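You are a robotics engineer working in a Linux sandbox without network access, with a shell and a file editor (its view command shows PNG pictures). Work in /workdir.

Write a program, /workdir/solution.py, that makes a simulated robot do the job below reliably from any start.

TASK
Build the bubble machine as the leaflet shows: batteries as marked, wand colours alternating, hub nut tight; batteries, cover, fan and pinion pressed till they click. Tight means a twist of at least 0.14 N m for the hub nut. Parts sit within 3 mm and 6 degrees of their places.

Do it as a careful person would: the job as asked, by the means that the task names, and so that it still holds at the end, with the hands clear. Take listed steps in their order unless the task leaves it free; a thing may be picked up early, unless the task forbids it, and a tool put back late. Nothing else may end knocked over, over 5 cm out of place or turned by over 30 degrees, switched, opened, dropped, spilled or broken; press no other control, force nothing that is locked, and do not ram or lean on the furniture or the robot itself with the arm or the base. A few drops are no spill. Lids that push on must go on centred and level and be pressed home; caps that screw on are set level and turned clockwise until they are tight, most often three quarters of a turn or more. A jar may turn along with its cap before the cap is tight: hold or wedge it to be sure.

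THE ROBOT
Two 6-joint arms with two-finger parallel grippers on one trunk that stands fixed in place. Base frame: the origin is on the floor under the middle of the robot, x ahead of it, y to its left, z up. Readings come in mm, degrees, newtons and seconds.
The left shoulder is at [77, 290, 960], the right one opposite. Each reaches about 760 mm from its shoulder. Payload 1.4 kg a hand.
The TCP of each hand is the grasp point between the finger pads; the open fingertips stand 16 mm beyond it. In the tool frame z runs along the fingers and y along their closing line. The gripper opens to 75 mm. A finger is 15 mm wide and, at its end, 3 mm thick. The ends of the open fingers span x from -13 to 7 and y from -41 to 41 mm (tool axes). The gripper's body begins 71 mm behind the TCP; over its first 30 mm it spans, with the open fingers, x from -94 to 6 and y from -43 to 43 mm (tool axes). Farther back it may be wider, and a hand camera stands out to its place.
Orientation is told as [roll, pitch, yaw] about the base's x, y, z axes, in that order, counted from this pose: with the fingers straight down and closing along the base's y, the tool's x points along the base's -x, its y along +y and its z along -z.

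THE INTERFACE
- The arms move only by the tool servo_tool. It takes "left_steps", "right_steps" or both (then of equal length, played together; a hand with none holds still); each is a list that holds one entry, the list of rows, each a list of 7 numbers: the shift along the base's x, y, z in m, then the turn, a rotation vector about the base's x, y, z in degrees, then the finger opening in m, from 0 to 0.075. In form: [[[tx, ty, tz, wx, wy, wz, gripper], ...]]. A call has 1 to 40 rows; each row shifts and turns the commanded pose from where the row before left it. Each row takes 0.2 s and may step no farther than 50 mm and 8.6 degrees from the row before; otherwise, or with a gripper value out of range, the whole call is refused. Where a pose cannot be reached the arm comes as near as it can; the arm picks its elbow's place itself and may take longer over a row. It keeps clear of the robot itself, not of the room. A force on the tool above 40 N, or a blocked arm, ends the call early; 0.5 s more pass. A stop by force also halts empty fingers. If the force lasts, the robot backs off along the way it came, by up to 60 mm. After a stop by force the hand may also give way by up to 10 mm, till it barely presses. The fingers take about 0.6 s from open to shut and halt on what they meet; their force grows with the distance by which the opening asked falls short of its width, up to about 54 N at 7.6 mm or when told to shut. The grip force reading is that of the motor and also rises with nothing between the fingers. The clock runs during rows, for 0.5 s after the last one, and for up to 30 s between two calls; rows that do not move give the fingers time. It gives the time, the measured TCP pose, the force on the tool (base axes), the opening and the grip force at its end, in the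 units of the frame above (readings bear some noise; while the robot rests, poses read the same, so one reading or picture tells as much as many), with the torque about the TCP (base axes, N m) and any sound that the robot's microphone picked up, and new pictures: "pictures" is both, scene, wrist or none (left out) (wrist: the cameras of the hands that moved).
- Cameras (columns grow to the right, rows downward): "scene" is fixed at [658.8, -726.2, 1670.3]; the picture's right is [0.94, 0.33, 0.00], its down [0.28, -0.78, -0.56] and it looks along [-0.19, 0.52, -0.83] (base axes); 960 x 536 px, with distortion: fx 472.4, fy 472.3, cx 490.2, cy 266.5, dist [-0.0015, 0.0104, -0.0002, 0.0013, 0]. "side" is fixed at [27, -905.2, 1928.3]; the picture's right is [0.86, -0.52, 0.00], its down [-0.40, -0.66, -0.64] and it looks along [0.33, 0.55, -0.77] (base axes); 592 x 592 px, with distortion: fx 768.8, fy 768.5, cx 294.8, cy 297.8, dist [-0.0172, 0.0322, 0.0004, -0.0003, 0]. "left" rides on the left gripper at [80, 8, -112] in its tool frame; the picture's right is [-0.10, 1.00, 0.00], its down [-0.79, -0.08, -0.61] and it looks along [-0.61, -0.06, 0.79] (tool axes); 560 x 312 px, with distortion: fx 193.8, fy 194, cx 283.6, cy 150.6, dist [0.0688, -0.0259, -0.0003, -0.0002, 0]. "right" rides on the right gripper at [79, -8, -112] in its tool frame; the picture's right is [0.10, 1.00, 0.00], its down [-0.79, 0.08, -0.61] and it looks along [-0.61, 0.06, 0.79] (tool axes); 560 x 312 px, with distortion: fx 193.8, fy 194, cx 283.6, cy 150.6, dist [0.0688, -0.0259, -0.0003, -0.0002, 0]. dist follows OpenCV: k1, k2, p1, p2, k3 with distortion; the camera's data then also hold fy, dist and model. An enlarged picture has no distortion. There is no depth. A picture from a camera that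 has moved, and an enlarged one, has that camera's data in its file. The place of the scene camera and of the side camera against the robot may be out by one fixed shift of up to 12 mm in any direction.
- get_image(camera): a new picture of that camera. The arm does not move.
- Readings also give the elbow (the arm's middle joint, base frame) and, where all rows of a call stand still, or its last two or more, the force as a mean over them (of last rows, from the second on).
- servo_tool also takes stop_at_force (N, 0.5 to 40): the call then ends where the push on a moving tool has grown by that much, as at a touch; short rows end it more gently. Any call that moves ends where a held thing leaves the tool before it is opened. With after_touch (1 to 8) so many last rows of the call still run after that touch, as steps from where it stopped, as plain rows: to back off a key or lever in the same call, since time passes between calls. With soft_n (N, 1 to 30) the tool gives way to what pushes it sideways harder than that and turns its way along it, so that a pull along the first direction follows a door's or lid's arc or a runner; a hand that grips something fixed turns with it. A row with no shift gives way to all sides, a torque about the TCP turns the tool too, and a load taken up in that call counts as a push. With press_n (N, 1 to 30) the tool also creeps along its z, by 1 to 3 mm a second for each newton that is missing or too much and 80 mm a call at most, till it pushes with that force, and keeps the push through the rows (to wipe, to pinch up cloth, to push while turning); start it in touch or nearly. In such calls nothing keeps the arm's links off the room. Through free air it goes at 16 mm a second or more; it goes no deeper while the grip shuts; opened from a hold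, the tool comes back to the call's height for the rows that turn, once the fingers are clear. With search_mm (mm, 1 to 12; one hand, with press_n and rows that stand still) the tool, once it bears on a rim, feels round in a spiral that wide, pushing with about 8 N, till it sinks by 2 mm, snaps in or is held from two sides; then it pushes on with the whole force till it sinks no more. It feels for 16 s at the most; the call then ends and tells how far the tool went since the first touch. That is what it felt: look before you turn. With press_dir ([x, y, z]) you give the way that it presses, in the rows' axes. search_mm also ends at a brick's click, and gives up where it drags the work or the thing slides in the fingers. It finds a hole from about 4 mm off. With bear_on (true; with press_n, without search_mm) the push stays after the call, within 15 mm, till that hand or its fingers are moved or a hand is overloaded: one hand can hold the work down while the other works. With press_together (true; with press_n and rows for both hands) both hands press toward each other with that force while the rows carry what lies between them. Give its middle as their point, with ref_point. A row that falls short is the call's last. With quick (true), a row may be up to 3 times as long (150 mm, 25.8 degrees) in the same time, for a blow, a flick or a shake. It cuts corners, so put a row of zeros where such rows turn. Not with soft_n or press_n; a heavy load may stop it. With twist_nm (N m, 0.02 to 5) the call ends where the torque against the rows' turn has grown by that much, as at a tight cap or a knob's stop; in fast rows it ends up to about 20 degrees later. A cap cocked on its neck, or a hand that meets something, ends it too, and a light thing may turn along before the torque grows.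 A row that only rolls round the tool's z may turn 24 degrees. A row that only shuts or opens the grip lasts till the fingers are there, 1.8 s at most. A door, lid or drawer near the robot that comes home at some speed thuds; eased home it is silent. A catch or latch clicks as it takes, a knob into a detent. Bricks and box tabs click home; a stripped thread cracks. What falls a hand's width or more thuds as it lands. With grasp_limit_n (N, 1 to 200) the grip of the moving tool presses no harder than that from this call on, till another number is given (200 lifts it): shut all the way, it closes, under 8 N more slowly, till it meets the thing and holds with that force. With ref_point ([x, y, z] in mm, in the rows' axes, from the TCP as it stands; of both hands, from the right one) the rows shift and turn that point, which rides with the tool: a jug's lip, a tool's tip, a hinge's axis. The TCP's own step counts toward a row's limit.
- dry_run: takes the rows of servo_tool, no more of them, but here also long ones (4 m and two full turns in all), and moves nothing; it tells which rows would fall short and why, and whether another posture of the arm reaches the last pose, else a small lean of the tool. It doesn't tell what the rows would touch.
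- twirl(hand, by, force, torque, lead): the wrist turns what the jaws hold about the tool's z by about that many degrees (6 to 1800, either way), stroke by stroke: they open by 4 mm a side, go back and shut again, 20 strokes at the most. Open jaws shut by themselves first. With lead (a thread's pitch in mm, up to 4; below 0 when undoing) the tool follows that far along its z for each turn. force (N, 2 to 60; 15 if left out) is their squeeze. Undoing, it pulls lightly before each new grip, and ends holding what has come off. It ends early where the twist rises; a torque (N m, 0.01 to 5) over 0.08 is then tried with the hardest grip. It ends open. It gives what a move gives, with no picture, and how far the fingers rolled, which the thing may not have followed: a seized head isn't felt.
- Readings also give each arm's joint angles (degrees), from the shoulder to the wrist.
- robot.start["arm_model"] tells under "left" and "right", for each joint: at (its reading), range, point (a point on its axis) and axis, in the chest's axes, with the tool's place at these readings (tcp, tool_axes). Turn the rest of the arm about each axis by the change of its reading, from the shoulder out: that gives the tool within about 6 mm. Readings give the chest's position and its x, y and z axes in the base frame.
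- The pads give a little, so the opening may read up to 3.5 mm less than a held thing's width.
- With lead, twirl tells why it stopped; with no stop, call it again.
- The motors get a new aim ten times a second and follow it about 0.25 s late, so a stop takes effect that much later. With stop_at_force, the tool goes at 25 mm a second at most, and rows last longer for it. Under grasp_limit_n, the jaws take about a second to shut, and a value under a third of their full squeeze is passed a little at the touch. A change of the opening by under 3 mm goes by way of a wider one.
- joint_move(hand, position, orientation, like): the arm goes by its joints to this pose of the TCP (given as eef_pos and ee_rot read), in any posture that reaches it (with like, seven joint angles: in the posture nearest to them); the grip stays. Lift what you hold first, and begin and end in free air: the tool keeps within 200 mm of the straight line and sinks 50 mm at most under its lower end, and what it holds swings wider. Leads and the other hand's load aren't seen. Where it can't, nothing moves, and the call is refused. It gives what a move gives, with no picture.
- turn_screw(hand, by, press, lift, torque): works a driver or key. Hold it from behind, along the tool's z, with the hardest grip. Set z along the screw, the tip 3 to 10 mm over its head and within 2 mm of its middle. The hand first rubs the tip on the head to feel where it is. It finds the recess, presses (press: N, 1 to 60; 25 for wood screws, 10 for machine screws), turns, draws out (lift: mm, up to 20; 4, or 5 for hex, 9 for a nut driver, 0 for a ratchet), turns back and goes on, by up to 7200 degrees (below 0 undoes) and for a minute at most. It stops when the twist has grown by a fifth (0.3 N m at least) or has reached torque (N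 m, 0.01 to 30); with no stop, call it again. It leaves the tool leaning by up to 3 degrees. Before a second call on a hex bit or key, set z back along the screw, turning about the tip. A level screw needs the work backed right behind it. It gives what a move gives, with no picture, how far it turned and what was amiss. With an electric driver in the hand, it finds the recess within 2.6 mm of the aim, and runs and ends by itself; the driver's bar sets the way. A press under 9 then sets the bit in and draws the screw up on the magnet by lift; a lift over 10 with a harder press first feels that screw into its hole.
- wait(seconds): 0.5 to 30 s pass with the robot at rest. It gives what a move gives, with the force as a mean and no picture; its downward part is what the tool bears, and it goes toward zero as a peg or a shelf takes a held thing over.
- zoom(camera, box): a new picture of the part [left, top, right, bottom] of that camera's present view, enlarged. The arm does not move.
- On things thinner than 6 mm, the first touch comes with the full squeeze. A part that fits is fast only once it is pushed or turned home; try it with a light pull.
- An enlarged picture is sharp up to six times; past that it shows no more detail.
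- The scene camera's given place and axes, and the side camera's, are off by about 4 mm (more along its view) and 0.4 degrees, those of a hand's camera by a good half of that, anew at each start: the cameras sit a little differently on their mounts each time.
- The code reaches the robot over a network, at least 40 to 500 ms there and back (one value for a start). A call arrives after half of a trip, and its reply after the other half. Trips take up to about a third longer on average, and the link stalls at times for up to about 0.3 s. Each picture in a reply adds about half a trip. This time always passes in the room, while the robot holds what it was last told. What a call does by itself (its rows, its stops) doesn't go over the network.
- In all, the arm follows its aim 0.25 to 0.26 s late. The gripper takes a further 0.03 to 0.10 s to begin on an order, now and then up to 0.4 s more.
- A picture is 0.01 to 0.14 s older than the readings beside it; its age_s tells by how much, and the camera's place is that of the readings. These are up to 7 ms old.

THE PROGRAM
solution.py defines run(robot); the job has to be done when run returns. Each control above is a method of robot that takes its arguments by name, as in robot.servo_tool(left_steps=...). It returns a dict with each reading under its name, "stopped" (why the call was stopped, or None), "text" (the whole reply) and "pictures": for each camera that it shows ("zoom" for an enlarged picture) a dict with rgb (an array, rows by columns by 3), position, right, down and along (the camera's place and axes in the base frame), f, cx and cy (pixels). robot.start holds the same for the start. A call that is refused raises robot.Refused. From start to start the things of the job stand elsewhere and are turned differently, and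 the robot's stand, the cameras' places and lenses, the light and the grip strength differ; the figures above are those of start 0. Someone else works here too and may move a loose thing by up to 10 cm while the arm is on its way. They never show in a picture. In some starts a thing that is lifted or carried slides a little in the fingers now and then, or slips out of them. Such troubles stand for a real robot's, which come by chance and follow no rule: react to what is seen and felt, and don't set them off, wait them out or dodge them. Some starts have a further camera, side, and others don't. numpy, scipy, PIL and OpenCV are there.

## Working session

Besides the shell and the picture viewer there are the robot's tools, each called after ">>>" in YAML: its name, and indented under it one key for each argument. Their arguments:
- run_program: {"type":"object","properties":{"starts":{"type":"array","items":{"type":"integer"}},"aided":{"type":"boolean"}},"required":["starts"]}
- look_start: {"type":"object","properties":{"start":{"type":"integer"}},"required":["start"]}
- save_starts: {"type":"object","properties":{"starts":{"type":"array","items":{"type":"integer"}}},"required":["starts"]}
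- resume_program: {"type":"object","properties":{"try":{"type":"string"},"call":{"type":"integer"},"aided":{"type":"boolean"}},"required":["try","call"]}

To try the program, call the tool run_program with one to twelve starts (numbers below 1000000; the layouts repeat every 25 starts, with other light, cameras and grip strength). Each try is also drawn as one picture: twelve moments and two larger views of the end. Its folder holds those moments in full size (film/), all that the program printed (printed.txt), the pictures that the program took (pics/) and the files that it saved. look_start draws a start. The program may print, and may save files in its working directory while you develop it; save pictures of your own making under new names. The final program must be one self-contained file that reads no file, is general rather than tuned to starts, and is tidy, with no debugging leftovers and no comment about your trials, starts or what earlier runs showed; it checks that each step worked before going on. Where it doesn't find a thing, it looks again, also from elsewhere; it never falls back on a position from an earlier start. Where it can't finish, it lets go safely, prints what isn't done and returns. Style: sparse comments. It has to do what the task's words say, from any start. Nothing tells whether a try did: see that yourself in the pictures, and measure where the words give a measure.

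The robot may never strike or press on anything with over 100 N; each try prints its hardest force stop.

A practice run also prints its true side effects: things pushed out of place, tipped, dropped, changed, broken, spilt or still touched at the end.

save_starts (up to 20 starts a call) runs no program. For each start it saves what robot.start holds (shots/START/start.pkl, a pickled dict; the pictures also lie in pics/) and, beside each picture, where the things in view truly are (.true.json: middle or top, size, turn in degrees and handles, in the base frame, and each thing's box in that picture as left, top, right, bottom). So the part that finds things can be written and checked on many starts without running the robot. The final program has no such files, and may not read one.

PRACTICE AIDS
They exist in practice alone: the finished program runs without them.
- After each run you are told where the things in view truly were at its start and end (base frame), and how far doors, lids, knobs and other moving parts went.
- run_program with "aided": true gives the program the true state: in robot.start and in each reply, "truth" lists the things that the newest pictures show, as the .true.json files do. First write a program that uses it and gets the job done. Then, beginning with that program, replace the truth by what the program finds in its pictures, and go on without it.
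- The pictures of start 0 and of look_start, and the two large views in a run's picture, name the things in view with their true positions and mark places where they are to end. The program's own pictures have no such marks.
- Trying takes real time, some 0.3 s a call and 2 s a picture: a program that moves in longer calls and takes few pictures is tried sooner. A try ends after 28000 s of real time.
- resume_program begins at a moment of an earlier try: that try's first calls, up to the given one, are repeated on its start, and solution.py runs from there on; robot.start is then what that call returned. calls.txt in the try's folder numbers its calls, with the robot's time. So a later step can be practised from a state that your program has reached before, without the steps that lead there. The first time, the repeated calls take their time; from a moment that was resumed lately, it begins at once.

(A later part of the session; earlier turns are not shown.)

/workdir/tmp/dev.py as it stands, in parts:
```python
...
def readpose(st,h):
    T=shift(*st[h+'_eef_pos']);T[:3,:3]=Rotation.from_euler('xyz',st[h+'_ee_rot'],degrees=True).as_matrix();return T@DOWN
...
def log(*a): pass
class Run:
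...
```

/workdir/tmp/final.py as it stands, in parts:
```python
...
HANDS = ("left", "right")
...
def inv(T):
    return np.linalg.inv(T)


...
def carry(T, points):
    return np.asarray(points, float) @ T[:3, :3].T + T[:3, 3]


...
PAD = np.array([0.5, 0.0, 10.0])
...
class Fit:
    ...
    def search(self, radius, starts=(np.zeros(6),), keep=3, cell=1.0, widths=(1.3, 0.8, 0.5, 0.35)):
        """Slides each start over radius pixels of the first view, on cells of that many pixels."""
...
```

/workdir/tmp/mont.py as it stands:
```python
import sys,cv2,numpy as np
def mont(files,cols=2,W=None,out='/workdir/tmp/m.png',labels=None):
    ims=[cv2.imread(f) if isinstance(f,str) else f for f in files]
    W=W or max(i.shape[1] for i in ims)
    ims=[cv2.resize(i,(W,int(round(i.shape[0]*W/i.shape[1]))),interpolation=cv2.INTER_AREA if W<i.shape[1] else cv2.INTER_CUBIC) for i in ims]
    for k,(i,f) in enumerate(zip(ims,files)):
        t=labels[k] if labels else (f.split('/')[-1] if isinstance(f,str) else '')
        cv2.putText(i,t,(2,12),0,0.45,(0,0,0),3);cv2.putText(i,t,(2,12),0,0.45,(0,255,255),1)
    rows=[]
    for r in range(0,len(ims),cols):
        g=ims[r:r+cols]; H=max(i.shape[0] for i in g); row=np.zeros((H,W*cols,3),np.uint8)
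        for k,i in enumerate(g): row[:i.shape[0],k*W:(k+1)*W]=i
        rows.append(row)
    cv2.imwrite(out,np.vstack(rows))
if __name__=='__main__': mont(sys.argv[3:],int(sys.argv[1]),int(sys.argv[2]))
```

View /workdir/tmp/m.png

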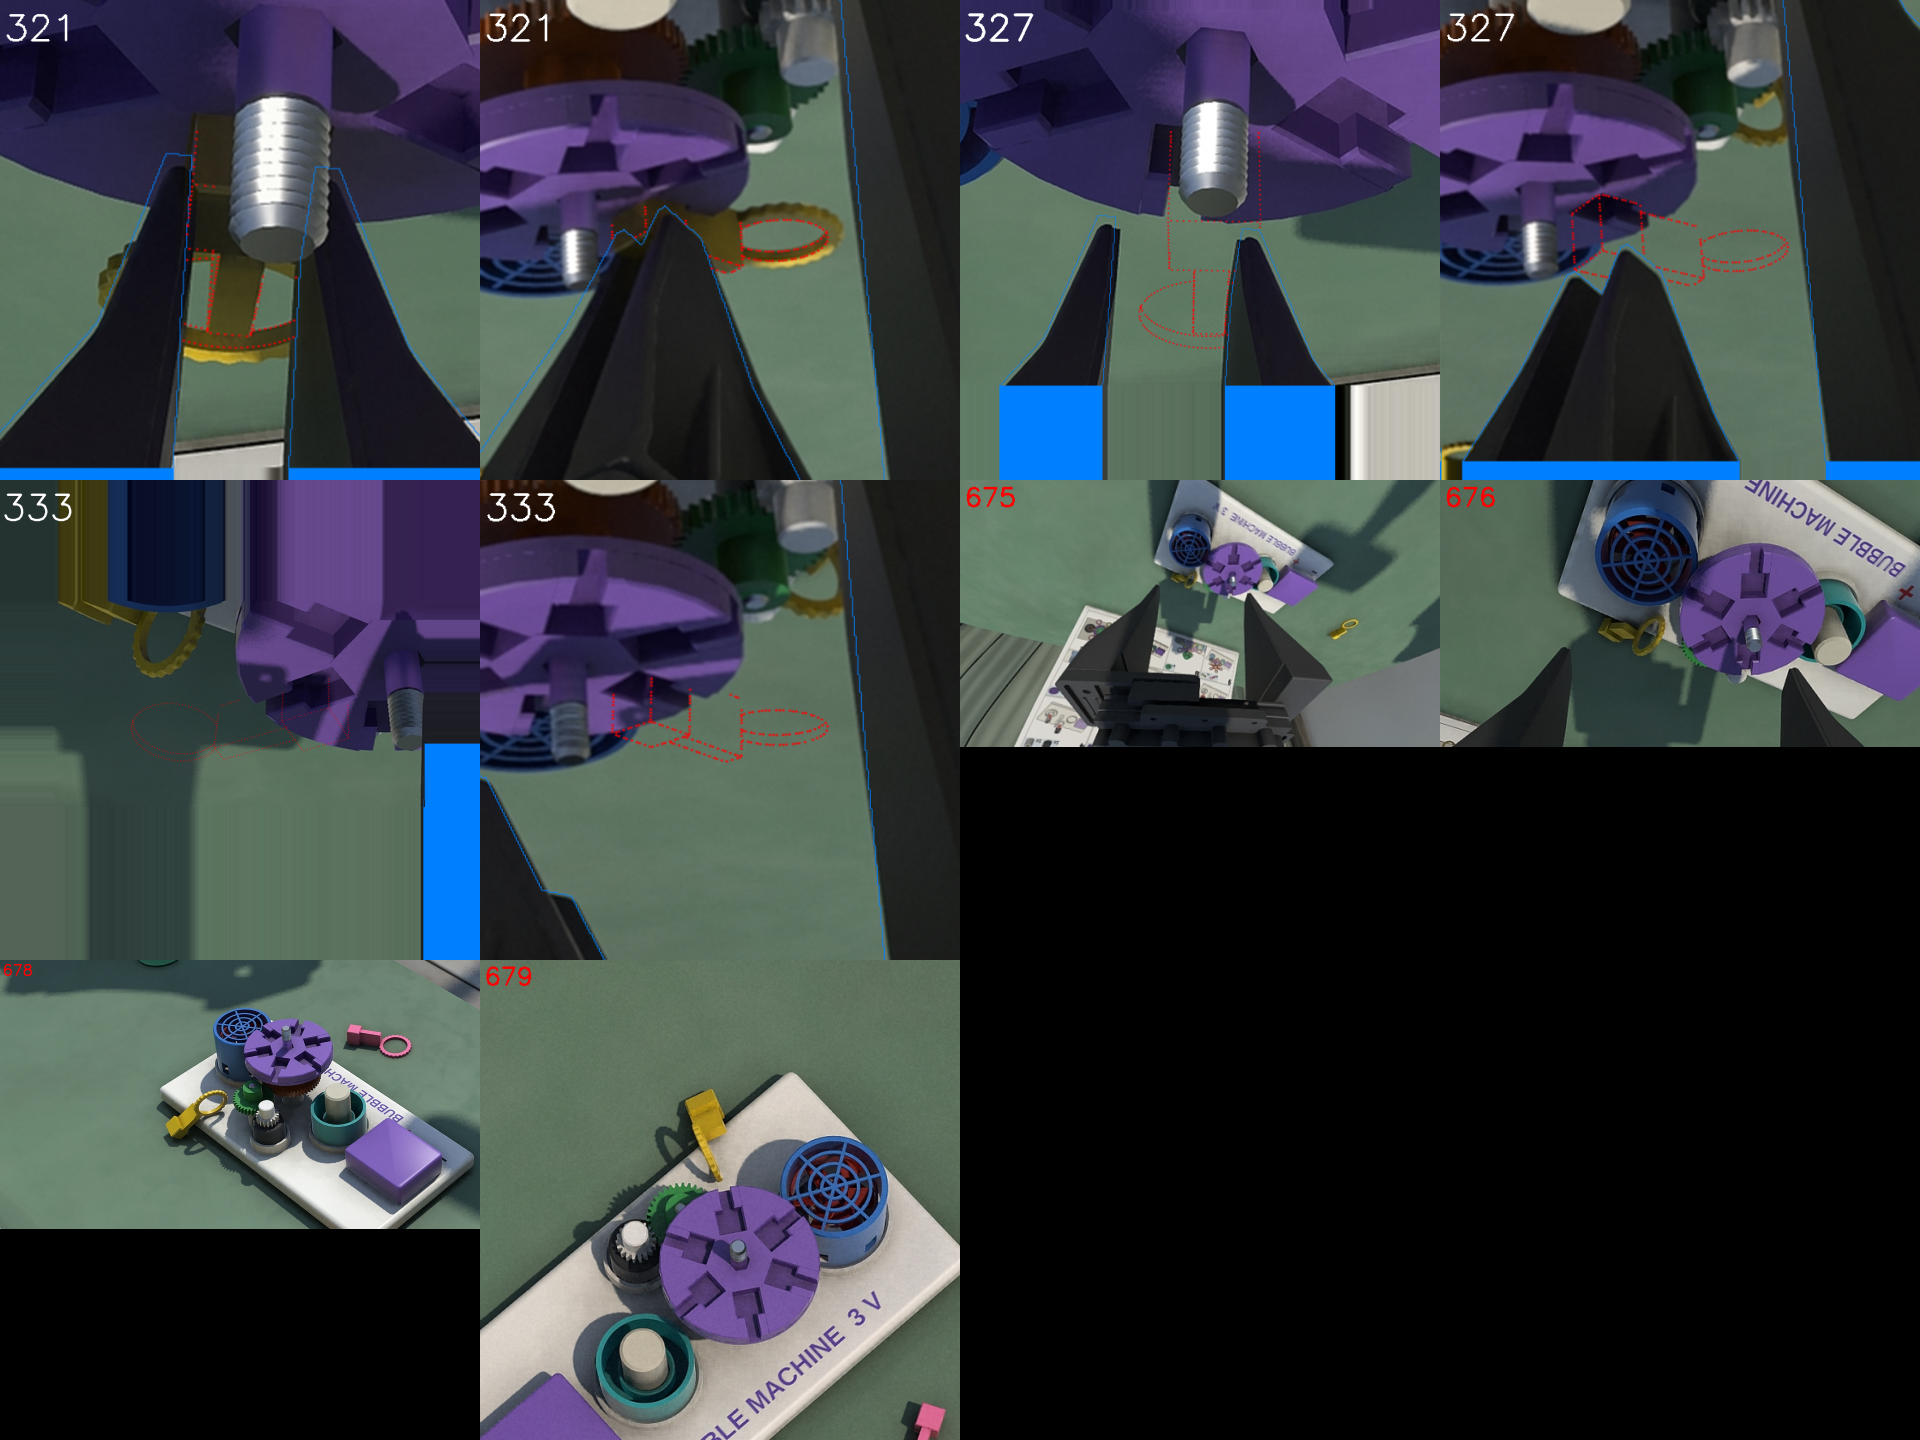

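```bash
cd /workdir/tmp && cat > q9.py <<'E'
from dev import *
import re
rel=collections.defaultdict(collections.Counter); side=collections.defaultdict(list)
for d in sorted(glob.glob('/workdir/runs/02[789]_*')):
    R=Run(os.path.basename(d)); txt=open(d+'/log.txt').read()
    plans=[(int(a),b) for a,b in re.findall(r'\[(\d+) \d+s\] PLAN (.*?) \[',txt)]
    C=[c for c in R.L['calls'] if c[1]=='servo_tool']
    for a,b,c in zip(C,C[1:],C[2:]):
        for h in HANDS:
            if all(h+'_steps' in x[2] for x in(a,b,c)) and a[2][h+'_steps'][0][-1][6]==0 and b[2][h+'_steps'][0][0][6]>0 and a[3][h+'_width']>2:
                k=[p[1] for p in plans if p[0]<b[0]]
                if k:
                    rel[k[-1]][round(b[2][h+'_steps'][0][0][6]*1000-a[3][h+'_width'])]+=1
                    A,B,Cc=(readpose(x[3],h) for x in(a,b,c))
                    side[k[-1]].append([abs(carry(inv(A)@X,PAD)[1]) for X in(B,Cc)])
for k,v in rel.items(): print(k,dict(v),'side shift open/lift p50',np.median(side[k],0).round(1),'max',np.max(side[k],0).round(1))
print()
for d in sorted(glob.glob('/workdir/runs/0[12]*')):
    if not os.path.exists(d+'/log.txt'): continue
    txt=open(d+'/log.txt').read(); last=None
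    for l in txt.split('\n'):
        m=re.search(r'(PLAN|FETCH) ([a-z ]+)',l)
        if m: last=m[2]
        if 'SETBACK it slipped' in l or 'does not sit right' in l: print(os.path.basename(d),l.split()[0],last,'slip' if 'slipped' in l else 'sit','=>',open(d+'/printed.txt').read()[:75].split('\n')[0])
E
python q9.py | cut -c1-170
```

```text
battery {14: 49, 9: 12, 5: 8} side shift open/lift p50 [0.1 3. ] max [1.9 8.6]
cover {5: 9, 14: 13, 8: 1, 10: 6, 11: 9} side shift open/lift p50 [0.2 1. ] max [2.4 3.3]
gear motor {14: 26, 5: 8, 9: 1} side shift open/lift p50 [0.2 1.4] max [1.4 3.7]
fan motor {14: 39} side shift open/lift p50 [0.1 0.8] max [0.5 2.9]
pinion {14: 33} side shift open/lift p50 [0.2 0.6] max [0.4 3.1]
fan {14: 38} side shift open/lift p50 [0.1 0.4] max [0.5 1.5]
wick holder {9: 22, 14: 6, 5: 5} side shift open/lift p50 [0.5 0.7] max [2.4 2.8]
fan duct {14: 39} side shift open/lift p50 [0.1 0.9] max [0.8 3.1]
large gear {14: 32} side shift open/lift p50 [0.2 0.9] max [0.7 2.9]
small gear {5: 6, 14: 22, 9: 8} side shift open/lift p50 [0.2 0.8] max [1.  3.7]
foam wick {14: 30, 9: 2} side shift open/lift p50 [0.1 0.9] max [0.4 2.8]
wand hub {14: 32} side shift open/lift p50 [0.2 0.6] max [0.5 2.7]
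yellow wand {5: 90, 14: 13, 8: 14, 9: 1} side shift open/lift p50 [0.2 0.9] max [2.4 7.7]
pink wand {5: 90, 14: 11} side shift open/lift p50 [0.2 0.7] max [2.5 4. ]
hub nut {14: 213, 13: 242, 8: 1} side shift open/lift p50 [0.2 2.6] max [ 3.3 12.3]

019_start0 [228 fan motor  sit => Not done from the pinion on: it is not where it was.
020_start0 [619 pink wand  sit => Not done from the pink wand on: it is not to be found.
020_start0 [822 pink wand  sit => Not done from the pink wand on: it is not to be found.
020_start11 [664 pink wand  sit => Not done from the hub nut on: it is not to be found.
020_start17 [841 pink wand  sit => Not done from the pink wand on: it is not to be found.
020_start5 [912 pink wand  sit => Not done from the pink wand on: the grip missed.
021_start1 [492 foam wick  sit => The bubble machine is built.
021_start1 [537 foam wick  sit => The bubble machine is built.
021_start1 [581 foam wick  sit => The bubble machine is built.
021_start1 [624 foam wick  sit => The bubble machine is built.
021_start10 [702 pink wand  slip => The bubble machine is built.
021_start10 [1052 hub nut  sit => The bubble machine is built.
021_start10 [1095 hub nut  sit => The bubble machine is built.
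021_start13 [551 foam wick  sit => Not done: fitting the foam wick and all that follows (it does not sit right
021_start13 [601 foam wick  sit => Not done: fitting the foam wick and all that follows (it does not sit right
021_start13 [644 foam wick  sit => Not done: fitting the foam wick and all that follows (it does not sit right
021_start13 [690 foam wick  sit => Not done: fitting the foam wick and all that follows (it does not sit right
021_start13 [732 foam wick  sit => Not done: fitting the foam wick and all that follows (it does not sit right
021_start13 [780 foam wick  sit => Not done: fitting the foam wick and all that follows (it does not sit right
021_start13 [823 foam wick  sit => Not done: fitting the foam wick and all that follows (it does not sit right
021_start13 [866 foam wick  sit => Not done: fitting the foam wick and all that follows (it does not sit right
021_start13 [915 foam wick  sit => Not done: fitting the foam wick and all that follows (it does not sit right
021_start13 [958 foam wick  sit => Not done: fitting the foam wick and all that follows (it does not sit right
021_start13 [1003 foam wick  sit => Not done: fitting the foam wick and all that follows (it does not sit right
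021_start13 [1048 foam wick  sit => Not done: fitting the foam wick and all that follows (it does not sit right
021_start13 [1094 foam wick  sit => Not done: fitting the foam wick and all that follows (it does not sit right
021_start13 [1138 foam wick  sit => Not done: fitting the foam wick and all that follows (it does not sit right
021_start16 [604 foam wick  sit => Not done: fitting the hub nut and all that follows (it does not sit right).
021_start16 [960 hub nut  sit => Not done: fitting the hub nut and all that follows (it does not sit right).
021_start16 [1004 hub nut  sit => Not done: fitting the hub nut and all that follows (it does not sit right).
021_start16 [1048 hub nut  sit => Not done: fitting the hub nut and all that follows (it does not sit right).
021_start16 [1090 hub nut  sit => Not done: fitting the hub nut and all that follows (it does not sit right).
021_start16 [1133 hub nut  sit => Not done: fitting the hub nut and all that follows (it does not sit right).
021_start16 [1195 hub nut  sit => Not done: fitting the hub nut and all that follows (it does not sit right).
021_start16 [1237 hub nut  sit => Not done: fitting the hub nut and all that follows (it does not sit right).
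021_start16 [1283 hub nut  sit => Not done: fitting the hub nut and all that follows (it does not sit right).
021_start16 [1329 hub nut  sit => Not done: fitting the hub nut and all that follows (it does not sit right).
021_start16 [1371 hub nut  sit => Not done: fitting the hub nut and all that follows (it does not sit right).
021_start16 [1433 hub nut  sit => Not done: fitting the hub nut and all that follows (it does not sit right).
021_start16 [1475 hub nut  sit => Not done: fitting the hub nut and all that follows (it does not sit right).
021_start16 [1518 hub nut  sit => Not done: fitting the hub nut and all that follows (it does not sit right).
021_start16 [1561 hub nut  sit => Not done: fitting the hub nut and all that follows (it does not sit right).
021_start5 [537 foam wick  sit => Not done: fitting the foam wick and all that follows (it does not sit right
021_start5 [581 foam wick  sit => Not done: fitting the foam wick and all that follows (it does not sit right
021_start5 [624 foam wick  sit => Not done: fitting the foam wick and all that follows (it does not sit right
021_start5 [666 foam wick  sit => Not done: fitting the foam wick and all that follows (it does not sit right
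021_start5 [715 foam wick  sit => Not done: fitting the foam wick and all that follows (it does not sit right
021_start5 [759 foam wick  sit => Not done: fitting the foam wick and all that follows (it does not sit right
021_start5 [804 foam wick  sit => Not done: fitting the foam wick and all that follows (it does not sit right
021_start5 [847 foam wick  sit => Not done: fitting the foam wick and all that follows (it does not sit right
021_start5 [898 foam wick  sit => Not done: fitting the foam wick and all that follows (it does not sit right
021_start5 [939 foam wick  sit => Not done: fitting the foam wick and all that follows (it does not sit right
021_start5 [982 foam wick  sit => Not done: fitting the foam wick and all that follows (it does not sit right
021_start5 [1025 foam wick  sit => Not done: fitting the foam wick and all that follows (it does not sit right
021_start5 [1068 foam wick  sit => Not done: fitting the foam wick and all that follows (it does not sit right
021_start5 [1110 foam wick  sit => Not done: fitting the foam wick and all that follows (it does not sit right
021_start7 [511 foam wick  sit => Not done: fitting the hub nut and all that follows (stopped in row 4 (right
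021_start7 [557 foam wick  sit => Not done: fitting the hub nut and all that follows (stopped in row 4 (right
021_start7 [597 foam wick  sit => Not done: fitting the hub nut and all that follows (stopped in row 4 (right
021_start9 [392 fan duct  sit => Not done: tightening the hub nut and all that follows (it could not be brou
021_start9 [558 foam wick  sit => Not done: tightening the hub nut and all that follows (it could not be brou
021_start9 [600 foam wick  sit => Not done: tightening the hub nut and all that follows (it could not be brou
021_start9 [641 foam wick  sit => Not done: tightening the hub nut and all that follows (it could not be brou
021_start9 [683 foam wick  sit => Not done: tightening the hub nut and all that follows (it could not be brou
021_start9 [725 foam wick  sit => Not done: tightening the hub nut and all that follows (it could not be brou
021_start9 [767 foam wick  sit => Not done: tightening the hub nut and all that follows (it could not be brou
021_start9 [809 foam wick  sit => Not done: tightening the hub nut and all that follows (it could not be brou
021_start9 [853 foam wick  sit => Not done: tightening the hub nut and all that follows (it could not be brou
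021_start9 [897 foam wick  sit => Not done: tightening the hub nut and all that follows (it could not be brou
021_start9 [939 foam wick  sit => Not done: tightening the hub nut and all that follows (it could not be brou
021_start9 [982 foam wick  sit => Not done: tightening the hub nut and all that follows (it could not be brou
021_start9 [1024 foam wick  sit => Not done: tightening the hub nut and all that follows (it could not be brou
021_start9 [1560 hub nut  sit => Not done: tightening the hub nut and all that follows (it could not be brou
021_start9 [1605 hub nut  sit => Not done: tightening the hub nut and all that follows (it could not be brou
021_start9 [1649 hub nut  sit => Not done: tightening the hub nut and all that follows (it could not be brou
021_start9 [1693 hub nut  sit => Not done: tightening the hub nut and all that follows (it could not be brou
021_start9 [1738 hub nut  sit => Not done: tightening the hub nut and all that follows (it could not be brou
021_start9 [1780 hub nut  sit => Not done: tightening the hub nut and all that follows (it could not be brou
021_start9 [1824 hub nut  sit => Not done: tightening the hub nut and all that follows (it could not be brou
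021_start9 [1866 hub nut  sit => Not done: tightening the hub nut and all that follows (it could not be brou
021_start9 [1909 hub nut  sit => Not done: tightening the hub nut and all that follows (it could not be brou
021_start9 [1951 hub nut  sit => Not done: tightening the hub nut and all that follows (it could not be brou
023_start30 [184 gear motor  slip => Not done: fitting the gear motor and all that follows (it is not to be foun
024_start26 [247 pinion  slip => The bubble machine is built.
024_start27 [1556 pink wand  slip => The bubble machine is built.
025_start36 [178 gear motor  slip => The bubble machine is built.
025_start39 [178 gear motor  slip => The bubble machine is built.
025_start39 [241 fan motor  slip => The bubble machine is built.
027_start61 [428 small gear  slip => The bubble machine is built.
027_start62 [768 yellow wand  slip => The bubble machine is built.
029_start48 [467 large gear  slip => The bubble machine is built.
029_start77 [612 yellow wand  sit => Not done: fitting the yellow wand and all that follows (it is not to be fou
029_start83 [67 fan motor  slip => The bubble machine is built.
029_start92 [183 gear motor  slip => Not done: fitting the gear motor and all that follows (it is out of reach).
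```

```bash
cd /workdir && ls && ls src && wc -l src/*.py && cat mk.sh mkr.sh && cat src/c_parts.py src/g_plan.py
```

```text
exp
ins.py
lg.sh
mk.sh
mkfinal.py
mkr.sh
pics
rg.sh
runs
shots
sm.py
solution.py
src
start0
tmp
a_geom.py
b_shape.py
c_parts.py
d_vision.py
e_find.py
f_arm.py
g_plan.py
h_bench.py
i_build.py
z_dev.py
   172 src/a_geom.py
   106 src/b_shape.py
   187 src/c_parts.py
   229 src/d_vision.py
   182 src/e_find.py
   274 src/f_arm.py
   175 src/g_plan.py
   369 src/h_bench.py
   536 src/i_build.py
    99 src/z_dev.py
  2329 total
#!/bin/bash
# usage: mk.sh [experiment file]
cd /workdir; cat src/[a-z]_*.py $1 > solution.py; python -c "import solution" 
#!/bin/bash
# usage: mkr.sh experiment run checkpoint
cd /workdir; cat src/[a-z]_*.py $1 > solution.py
python - <<P >> solution.py
import pickle,base64,zlib
L=pickle.load(open('/workdir/runs/$2/log.pkl','rb'))
print("STATE=zlib.decompress(base64.b64decode(%r))"%base64.b64encode(zlib.compress(L['states'][$3])))
print("FIRST=$3")
P
python -c "import solution"
# ---------------------------------------------------------------- the kit

DECK = 19.0


def base_shape():
    s = Shape().box((-62, -102, -16), (76, 168, 0), 4.0)
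    s.tube(27.5, 0, 6, 0, 62, 24.5).tube(30, 0, 6, 0, -62, 27.1).tube(15.5, 0, 9, 0, -62, 12.5)
    s.tube(17.5, 0, 9, 49.45, 25.2, 14.5)
    s.tube(10, 0, 26).tube(4, 26, 82.5).tube(7, 0, 26, 43).tube(3, 26, 45.2, 43)
    for side in (-1, 1):
        s.box((-23, 126.75 + side * 27.55, 0), (23, 129.25 + side * 27.55, 15.3))
        s.box((side * 13 - 3.1, 101.7, 0), (side * 13 + 3.1, 154.3, 0.6))
        for x, y in itertools.product((side * 4, side * 22), (109, 147)):
            s.box((x - 1.2, y - 1.9, 0), (x + 1.2, y + 1.9, 8.6))
    for y, across, along in ((149.4, 1.05, 5.5), (106.7, 1.05, 5.5), (106.7, 5.5, 1.05)):
        s.line(*[(-37 + i * across, y + j * along, 0) for i, j in ((-1, -1), (1, -1), (1, 1), (-1, 1), (-1, -1))])
    return s


def motor_shape(r, height):
    s = Shape(0.8).tube(r, 0.9, 4).tube(r, 4, 23).solid(r - 1, 0, 24).circle(r - 1, 24)
    return s.tube(3.9, 24, 26).tube(1.9, 26, height - 0.1)


def gear_shapes(teeth, hub, height, bore):
    pitch = teeth / 2
    shapes = Shape().tube(pitch + 0.2, 0, 6), Shape(0.5).solid(pitch - 0.7, 0, 6)
    root, tip = pitch - 1.2, pitch + 0.85
    tooth = [(root, -1, 6), (tip, -0.5, 6), (tip, -0.5, 0), (tip, 0.5, 0), (tip, 0.5, 6), (root, 1, 6)]
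    for k in range(teeth):
        corners = carry(rz(k * 360 / teeth), tooth)
        shapes[1].line(*corners).line(corners[1], corners[4])
    for s in shapes:
        s.tube(hub, 6, height, bore=bore)
    return shapes if bore else tuple(s.circle(hub - 0.8, height + 0.9) for s in shapes)


def duct_shapes():
    shapes = tuple(Shape().tube(26.5, 1.1, top).solid(25.5, 0, 50).circle(23.3, 50).circle(23.8, 0)
                   for top in (49.2, 49.6))
    for r in (5.1, 6.9, 11.1, 12.9, 17.1, 18.9, 26):
        shapes[0].circle(r, 50)
    return shapes


def wand_shapes():
    shapes = [Shape(0.8).box((-6, -6, 1), (6, 6, 16)).box((6, -2.5, 1), (26.4, 2.5, 15)).solid(15, 1, 3.5, 41, 0, 12)
              .circle(12, 1, 41).circle(12, 3.5, 41) for _ in range(2)]
    return shapes[0].circle(15.3, 3.5, 41), shapes[1]


def hub_shape():
    s = Shape().tube(38.5, 0, 10)
    half = [(37.8, 3.2), (27.6, 3.2), (27.6, 6.7), (14.5, 6.7)]
    for k in range(6):
        s.line(*carry(rz(60 * k), [(x, y, 10) for x, y in half] + [(x, -y, 10) for x, y in half[::-1]]))
        s.line(*carry(rz(60 * k), [(4.4, -2.55, 10), (4.4, 2.55, 10)]))
    return s


def finger_shape():
    s = Shape(0.6)
    corners = [(7, 17.17, -36), (7, 9.58, -18), (7, 6.97, -11.65), (6.5, 2.55, 15), (6, 0.1, 16), (-4.3, 0, 16),
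               (-16.9, 0, 2), (-50, 1.95, -36.8)]
    for side in (-1, 1):
        s.line(*[(x, side * (37.5 + y), z) for x, y, z in corners])
    return s


Grip = collections.namedtuple("Grip", "tool width room cost firm")


def grips(width, heights, x=0.0, across=0.0, leans=(-35, 60), room=5.0, cost=0.0, firm=True, short=0.0):
    """Tool poses on an upright part, with the fingertips down to these heights; the first is the best."""
    found = []
    leans = [*range(leans[0], 45, 5), *np.arange(45, leans[1] + 1, 2.5)]
    for height, yaw, lean in itertools.product(heights, (across, across + 180), leans):
        T = tool(carry(shift(x) @ rz(yaw), (-short, 0, 0)), yaw, lean) @ shift(*-PAD)
        T = shift(z=height - carry(T, TIP)[:, 2].min()) @ T
        found.append(Grip(T, width, room, cost + 0.25 * abs(height - heights[0]), firm))
    return found


def tip_grips(width, height, short=4.0, across=0.0):
    """Grips for a part that lies far off; they only serve to bring it nearer."""
    return grips(width, [height], across=across, leans=(40, 65), cost=4, firm=False, short=short)


def spares(grip, point):
    """Whether the pads shut past a point of the part."""
    x, _, z = carry(inv(grip.tool), point)
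    return z > 17 or not finger_section(z)[0] - 2 < x < 8.5


def lying(r, middle=0.0):
    """The pose of a round part on its side."""
    return shift(-middle, 0, r) @ ry(90)


class Kind:
    """A sort of part. It looks the same after a turn of period degrees about its z (0: after any turn).

    Shapes are the outline from afar and from near; entry is how far above its seat it can first touch;
    side is the radius and the z on which it lies when toppled;
    touches are points at which a fingertip can hook it (on a round part, x leads away from the robot).
    """

    def __init__(self, name, shapes, colours, holds=(), entry=0.0, period=0, rest=np.eye(4), side=None, clicks=False,
                 teeth=0, touches=()):
        self.shape, self.detail = shapes if isinstance(shapes, tuple) else (shapes, shapes)
        self.name, self.colours, self.entry, self.period = name, colours, entry, period
        self.rests, self.clicks, self.teeth, self.touches = [rest], clicks, teeth, touches
        self.grips = [grip._replace(tool=inv(rest) @ grip.tool) for grip in holds]
        if side:
            self.rests.append(lying(*side))
            self.grips += [grip._replace(tool=inv(lying(*side)) @ grip.tool)
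                           for grip in grips(2 * side[0], [side[0] - 5], cost=1, firm=False)]
        self.phases = np.arange(-2, 2) * 90 / teeth if teeth else range(-24, 25, 6) if period == 60 else [0]
        self.turns = rz(np.arange(0, 360, period or 10))
        self.points = self.shape.edges(np.array([300.0, 200.0, 100.0]))[0][::3]
        self.middle = (self.points.min(0) + self.points.max(0)) / 2
        self.radius = norm(self.points - self.middle, axis=1).max()

    def shun(self, failed):
        """Makes a grip that has missed, and those like it, a worse choice."""
        for k, grip in enumerate(self.grips):
            if grip.width == failed.width and norm(gap(grip.tool, failed.tool)) < 14:
                self.grips[k] = grip._replace(cost=grip.cost + 2)

    def nearest(self, T, other):
        """Of the poses that look like T, the one turned most like other."""
        M = inv(T) @ other
        angle = np.degrees(np.arctan2(M[1, 0] - M[0, 1], M[0, 0] + M[1, 1]))
        return T @ rz(angle - wrap(angle, self.period) if self.period else angle)

    def yaws(self, rest, step):
        """The headings in which a part that rests so looks different."""
        return np.arange(0, 360 if abs(rest[2, 2]) < 0.99 else max(self.period, 1), step)


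FINGERS = finger_shape()
WAND_GRIPS = ([grip for grip in grips(5, (6.5, 8.5), 17) if spares(grip, (6, 0, 16))] + grips(12, (7.5, 9), cost=0.5)
              + grips(32.4, (7.5, 9), 10.2, 90, cost=1.5) + tip_grips(12, 8, 3))
SHAFT_GRIPS = grips(4, (27.5,), cost=2, firm=False)
WAND_TOUCHES = [(41, 0, 1), (4, 0, 16)]
BASE = Kind("base", base_shape(), ["plain"], period=360, rest=shift(z=DECK))
BATTERY = Kind("battery", Shape(0.8).tube(7.1, -24.2, 24.2).circle(7.1, 9.6).tube(2.3, 24.7, 25.8),
               ["navy", "copper", "orange"], grips(14, (2.5, 3.5)), 15, rest=lying(7), clicks=True)
COVER = Kind("cover", Shape().box((-32.35, -26.6, -1.4), (32.35, 26.6, 22.3), 1.9), ["purple"],
             grips(54, [9]) + grips(65, [9], across=90, cost=0.5) + tip_grips(54, 14, 27) + tip_grips(65, 14, 22, 90),
             16, 180, clicks=True)
GEAR_MOTOR = Kind("gear motor", motor_shape(14, 36), ["plain"], grips(28, (11.5, 14, 17)) + SHAFT_GRIPS, 9,
                  side=(14, 12))
FAN_MOTOR = Kind("fan motor", motor_shape(12, 34), ["plain"], grips(24, (11.5, 14, 17)) + SHAFT_GRIPS, 9, side=(12, 12))
PINION = Kind("pinion", gear_shapes(18, 6.5, 16, 0), ["plain"], grips(13, (8, 10)) + tip_grips(13, 10), 10, clicks=True,
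              teeth=18, side=(9.8, 3))
FAN = Kind("fan", Shape().tube(22, 0.3, 12, bore=20.1).solid(20, 0, 10).circle(5, 14), ["red"],
           grips(44, (3, 5)) + tip_grips(44, 6), 8, clicks=True, touches=[(0, 0, 14), (-10, 0, 12)])
CUP = Kind("wick holder", Shape().tube(24, 1.3, 30, bore=21.3).solid(22, 0, 3).tube(13.65, 3, 14.8, bore=11.55),
           ["teal"], grips(48, (14, 20)) + tip_grips(48, 22), 6, side=(24, 15))
DUCT = Kind("fan duct", duct_shapes(), ["blue"], grips(53, (30, 38)) + tip_grips(53, 40), 38, side=(26.5, 25))
LARGE_GEAR = Kind("large gear", gear_shapes(52, 11, 26, 4.3), ["orange", "copper"],
                  grips(22, (11, 15)) + tip_grips(22, 18), 58, teeth=52, touches=[(19, 0, 23)])
SMALL_GEAR = Kind("small gear", gear_shapes(34, 8, 18, 3.15), ["green"], grips(16, (8.5, 11)) + tip_grips(16, 11), 20,
                  teeth=34, touches=[(16, 0, 15)])
WICK = Kind("foam wick", Shape(0.8).tube(11, 1.5, 44.5).solid(9.5, 0, 46).circle(9.5, 46), ["plain"],
            grips(22, (31, 35)) + tip_grips(22, 36), 11, side=(11, 28))
HUB = Kind("wand hub", hub_shape(), ["purple"], grips(29, [6], across=90, leans=(20, 55), room=4), 32, 60,
           touches=[(0, 0, 10), (21, 0, 10)])
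PINK = Kind("pink wand", wand_shapes(), ["pink"], WAND_GRIPS, 7, 360, touches=WAND_TOUCHES)
YELLOW = Kind("yellow wand", wand_shapes(), ["yellow"], WAND_GRIPS, 7, 360, touches=WAND_TOUCHES)
NUT = Kind("hub nut", Shape().tube(25, 0, 2.4).solid(14.4, 2, 17).circle(13.5, 18.5), ["green"],
           grips(30, (6.5, 8.5)) + tip_grips(30, 11), 3, touches=[(22, 0, 16)])
KINDS = [BATTERY, COVER, GEAR_MOTOR, FAN_MOTOR, PINION, FAN, CUP, DUCT, LARGE_GEAR, SMALL_GEAR, WICK, HUB, PINK, YELLOW, NUT]  #D

# The leaflet's order: each part, what it goes on and its pose on that.
STEPS = [*[(BATTERY, BASE, shift(x, 128.3, 8.9) @ rz(-90) @ ry(90)) for x in (13, -13)],
         (COVER, BASE, shift(0, 128, 0.4) @ rz(90)),
         (GEAR_MOTOR, BASE, shift(49.45, 25.2)), (FAN_MOTOR, BASE, shift(0, -62)),
         (PINION, GEAR_MOTOR, shift(z=26)), (FAN, FAN_MOTOR, shift(z=26)), (CUP, BASE, shift(0, 62)),
         (DUCT, BASE, shift(0, -62)), (LARGE_GEAR, BASE, shift(z=26)), (SMALL_GEAR, BASE, shift(43, 0, 26)),
         (WICK, CUP, shift(z=3.8)), (HUB, BASE, shift(z=52) @ rz(90)),
         *[((PINK, YELLOW)[k % 2], HUB, rz(60 * k) @ shift(21, 0, 2.8)) for k in (5, 4, 0, 3, 1, 2)],
         (NUT, BASE, shift(z=79.9))]
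THREAD_LENGTH = 7.5
TIGHT = 0.14  # N m


# ---------------------------------------------------------------- planning grasps

STRETCHED = KINK + 26  # with the elbow straighter than this the hand cannot be placed finely


class Station:
    """A pose of a part, with the cost of each way in which each arm can hold it there and lift it clear."""

    def __init__(self, kind, T, arms, things, seat=False, holds=None):
        self.T, self.things, self.seat, self.grips = T, things, seat, holds or kind.grips
        self.tools = T @ kind.turns[:, None] @ np.array([grip.tool for grip in self.grips])
        self.points = carry(T, kind.points[::1 + len(kind.points) // 50])
        rise = 15 + seat * kind.entry
        steep = (self.tools[..., 2, 2] < -0.45) & (abs(self.tools[..., 2, 1]) < 0.36)
        steep &= np.array([grip.firm or not seat for grip in self.grips])
        tools = self.tools[steep]
        lean = np.degrees(np.arcsin(-tools[:, 2, 0]))
        self.costs = {}
        self.checked = np.zeros(steep.shape, bool)
        for arm in arms:
            q = arm.solve(tools)
            spare = np.minimum(arm.spare(tools), arm.spare(shift(z=rise) @ tools))
            cost = ((lean - 10) / 22) ** 2 + (q[:, 5] / 80) ** 2 + 25 * tools[:, 2, 1] ** 2 + 10 / np.maximum(spare, 1)
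            cost += ((60 if seat else 35) / np.maximum(q[:, 2] - KINK, 12)) ** 2 + 8 * (q[:, 2] < STRETCHED)
            cost += seat * (q[:, 4] / 30) ** 2
            self.costs[arm] = np.full(steep.shape, np.inf)
            self.costs[arm][steep] = np.where(spare > 2.5, cost, np.inf)

    def check(self, arm, index, least=0.7):
        """Makes sure that a grip's cheapest turn leaves the hand and its view clear; tells whether that was known."""
        known = True
        while True:
            turn = self.costs[arm][:, index].argmin()
            if self.checked[turn, index] or np.isinf(self.costs[arm][turn, index]):
                return known
            grip = self.grips[index]
            points = carry(self.tools[turn, index], hand_points(grip.width + (3.5 if self.seat else 2 * grip.room)))
            margins = (clearance(points, self.things) / HAND_MARGIN).min()
            cost = np.inf if margins < least else 2 * max(2.6 - margins, 0) ** 2
            if margins >= least:
                eye = pos(self.tools[turn, index] @ arm.mount) + 10 * UP
                cost += 10 * max(hidden(self.points, eye, self.things).mean() - 0.1 - 0.15 * self.seat, 0)
            for costs in self.costs.values():
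                costs[turn, index] += cost
            self.checked[turn, index], known = True, False

    def tool(self, arm, index):
        return self.tools[self.costs[arm][:, index].argmin(), index]


class Move(collections.namedtuple("Move", "arm grip take give station cost")):
    @property
    def stretched(self):
        return self.arm.solve(self.take)[2] < STRETCHED


def route(kind, stations, arms):
    """The cheapest chain of moves from the first station to the last; empty if there is none."""
    own = np.array([grip.cost for grip in kind.grips]) + 5
    while True:
        best = np.array([[station.costs[arm].min(0) for arm in arms] for station in stations])
        total, came = np.r_[0.0, np.full(len(stations) - 1, np.inf)], {}
        for _ in range(4):
            leaving = total[:, None, None] + best
            arriving = (leaving.min(0) + own + best).reshape(len(stations), -1)
            for b in np.flatnonzero(arriving.min(1) < total):
                side, index = divmod(arriving[b].argmin(), len(own))
                total[b], came[b] = arriving[b].min(), (leaving[:, side, index].argmin(), arms[side], index)
        moves, known, b = [], True, len(stations) - 1
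        while b in came:
            a, arm, index = came[b]
            known &= stations[a].check(arm, index) & stations[b].check(arm, index)
            moves.insert(0, Move(arm, kind.grips[index], stations[a].tool(arm, index), stations[b].tool(arm, index),
                                 stations[b], total[b]))
            b = a
        if known:
            return moves


def free_places(area, things, radius):
    """Roomy places on the table: some that both arms reach and some near each."""
    low, high = area.min(0), area.max(0)
    grid = np.array([(x, y, TABLE + 8) for x in np.arange(low[0], high[0], 12) for y in np.arange(low[1], high[1], 12)
                     if cv2.pointPolygonTest(area, (float(x), float(y)), False) >= 0])
    room = np.min([thing.kind.shape.distance(carry(inv(thing.T), grid)) for thing in things], 0) - radius
    reach = [norm((grid - SHOULDER[hand])[:, :2], axis=1) for hand in HANDS]
    places = []
    for distance in (np.maximum(*reach), np.maximum(*reach), *reach):
        merit = np.minimum(room, 35) - abs(distance - 430) / 5 - 1e3 * (room < 8)
        for place in places:
            merit -= 1e3 * (norm(grid[:, :2] - place, axis=1) < 50)
        if merit.max() > -500:
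            places.append(grid[merit.argmax(), :2])
    return places


def resting_poses(thing, things, area):
    """Poses in which a thing could be set down on the table: the right way up, or as it lies."""
    kind = thing.kind
    return [shift(*place, TABLE) @ rz(yaw) @ shift(*-carry(rest, kind.middle)[:2]) @ rest
            for place in free_places(area, things, kind.radius) for rest in kind.rests
            if rest is kind.rests[0] or rest[2, :3] @ thing.T[2, :3] > 0.9 for yaw in kind.yaws(rest, 30)]


def plan(thing, seat, arms, things, area):
    """How to bring a thing to its seat: in one move, or by way of the table, where it is gripped anew."""
    kind = thing.kind
    ends = [Station(kind, thing.T, arms, things), Station(kind, seat, arms, things, True)]
    moves = route(kind, ends, arms)
    if moves and moves[-1].cost < 16:
        return moves
    stops = [Station(kind, T, arms, things) for T in resting_poses(thing, things, area)]
    return route(kind, [ends[0], *stops, ends[1]], arms)


def plan_fetch(thing, arms, things, area):
    """The best single move that brings a thing to a free place near the robot, if there is any."""
    here = Station(thing.kind, thing.T, arms, things)
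    routes = [route(thing.kind, [here, Station(thing.kind, T, arms, things)], arms)
              for T in resting_poses(thing, things, area)]
    return sorted(sum(routes, []), key=lambda move: move.cost)[:1]


def best_pose(arm, poses, things, seat=False):
    """Of these poses for the held part and their look-alikes, the one that suits the arm best."""
    grip = Grip(inv(arm.load.T), arm.width + 1, 2, 0, True)
    stations = [Station(arm.load.kind, T, [arm], things, seat, [grip]) for T in poses]
    for station in stations:
        station.check(arm, 0, -1.2)
    best = min(stations, key=lambda station: station.costs[arm].min(), default=None)
    if best is None or np.isinf(best.costs[arm].min()):
        raise Setback("it sits badly in the fingers")
    return best.tool(arm, 0) @ arm.load.T


def hook(arm, point, spin, thing, things):
    """The easiest pose, if any, in which the shut fingers, spun so about the tool's z, touch a point of a thing."""
    shut, poses = hand_points(0), []
    for lean in np.arange(20, 68, 1.5):
        T = tool(point, heading(point - SHOULDER[arm.hand]), lean) @ rz(spin)
        tips = carry(T, shut[shut[:, 2] > 15.9])
        poses.append(shift(*point - tips[tips[:, 2] < tips[:, 2].min() + 0.5].mean(0)) @ T)
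    spare = arm.spare(shift(z=10) @ np.array(poses))
    for k in np.argsort(-spare)[:(spare > 3).sum()]:
        points = carry(poses[k], shut[shut[:, 2] < 0])
        if clearance(points, things).min() > 3 and clearance(points, [thing]).min() > 1:
            return [(100 / (spare[k] + 6) + abs(spin) / 60, poses[k])]
    return []


def plan_drag(thing, touches, arms, things):
    """An arm, the pose in which its shut fingers hook a thing, and the pose to which they rake it."""
    kind, shut = thing.kind, hand_points(0)
    hooks, ways = [], []
    for arm, (rank, touch) in itertools.product(arms, enumerate(touches)):
        turns = kind.turns if kind.period else [rz(heading(thing.middle - SHOULDER[arm.hand]) - yaw_of(thing.T))]
        for turned, spin in itertools.product(turns, (0, -65, 65, -80, 80, -90, 90, -100, 100)):
            hooks += [(cost + 3 * rank, arm, T)
                      for cost, T in hook(arm, carry(thing.T @ turned, touch), spin, thing, things)]
    for cost, arm, T in sorted(hooks, key=lambda each: each[0])[:10]:
        inward = heading(SHOULDER[arm.hand] - pos(T))
        for angle in range(-60, 61, 15) if kind.period else (-20, -10, 0, 10, 20):
            room = 12.0
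            for length in range(10, 111, 10):
                pull = carry(rz(inward + angle), (length, 0, 0))
                steeper = carry(rz(inward), (0, -min(0.3 * length * np.cos(np.radians(angle)), 15), 0))
                end = moved(T @ shift(z=16), np.r_[pull, steeper]) @ shift(z=-16)
                points = np.vstack([carry(end, shut[shut[:, 2] < 0]), carry(thing.T, kind.points) + pull + 12 * UP])
                room = min(room, clearance(points, things).min())
                if room < 1:
                    break
                ways.append((length * np.cos(np.radians(angle)) + 3 * room - 10 * cost, arm, T, end))
    return max(ways, key=lambda way: way[0])[1:] if ways else None
```

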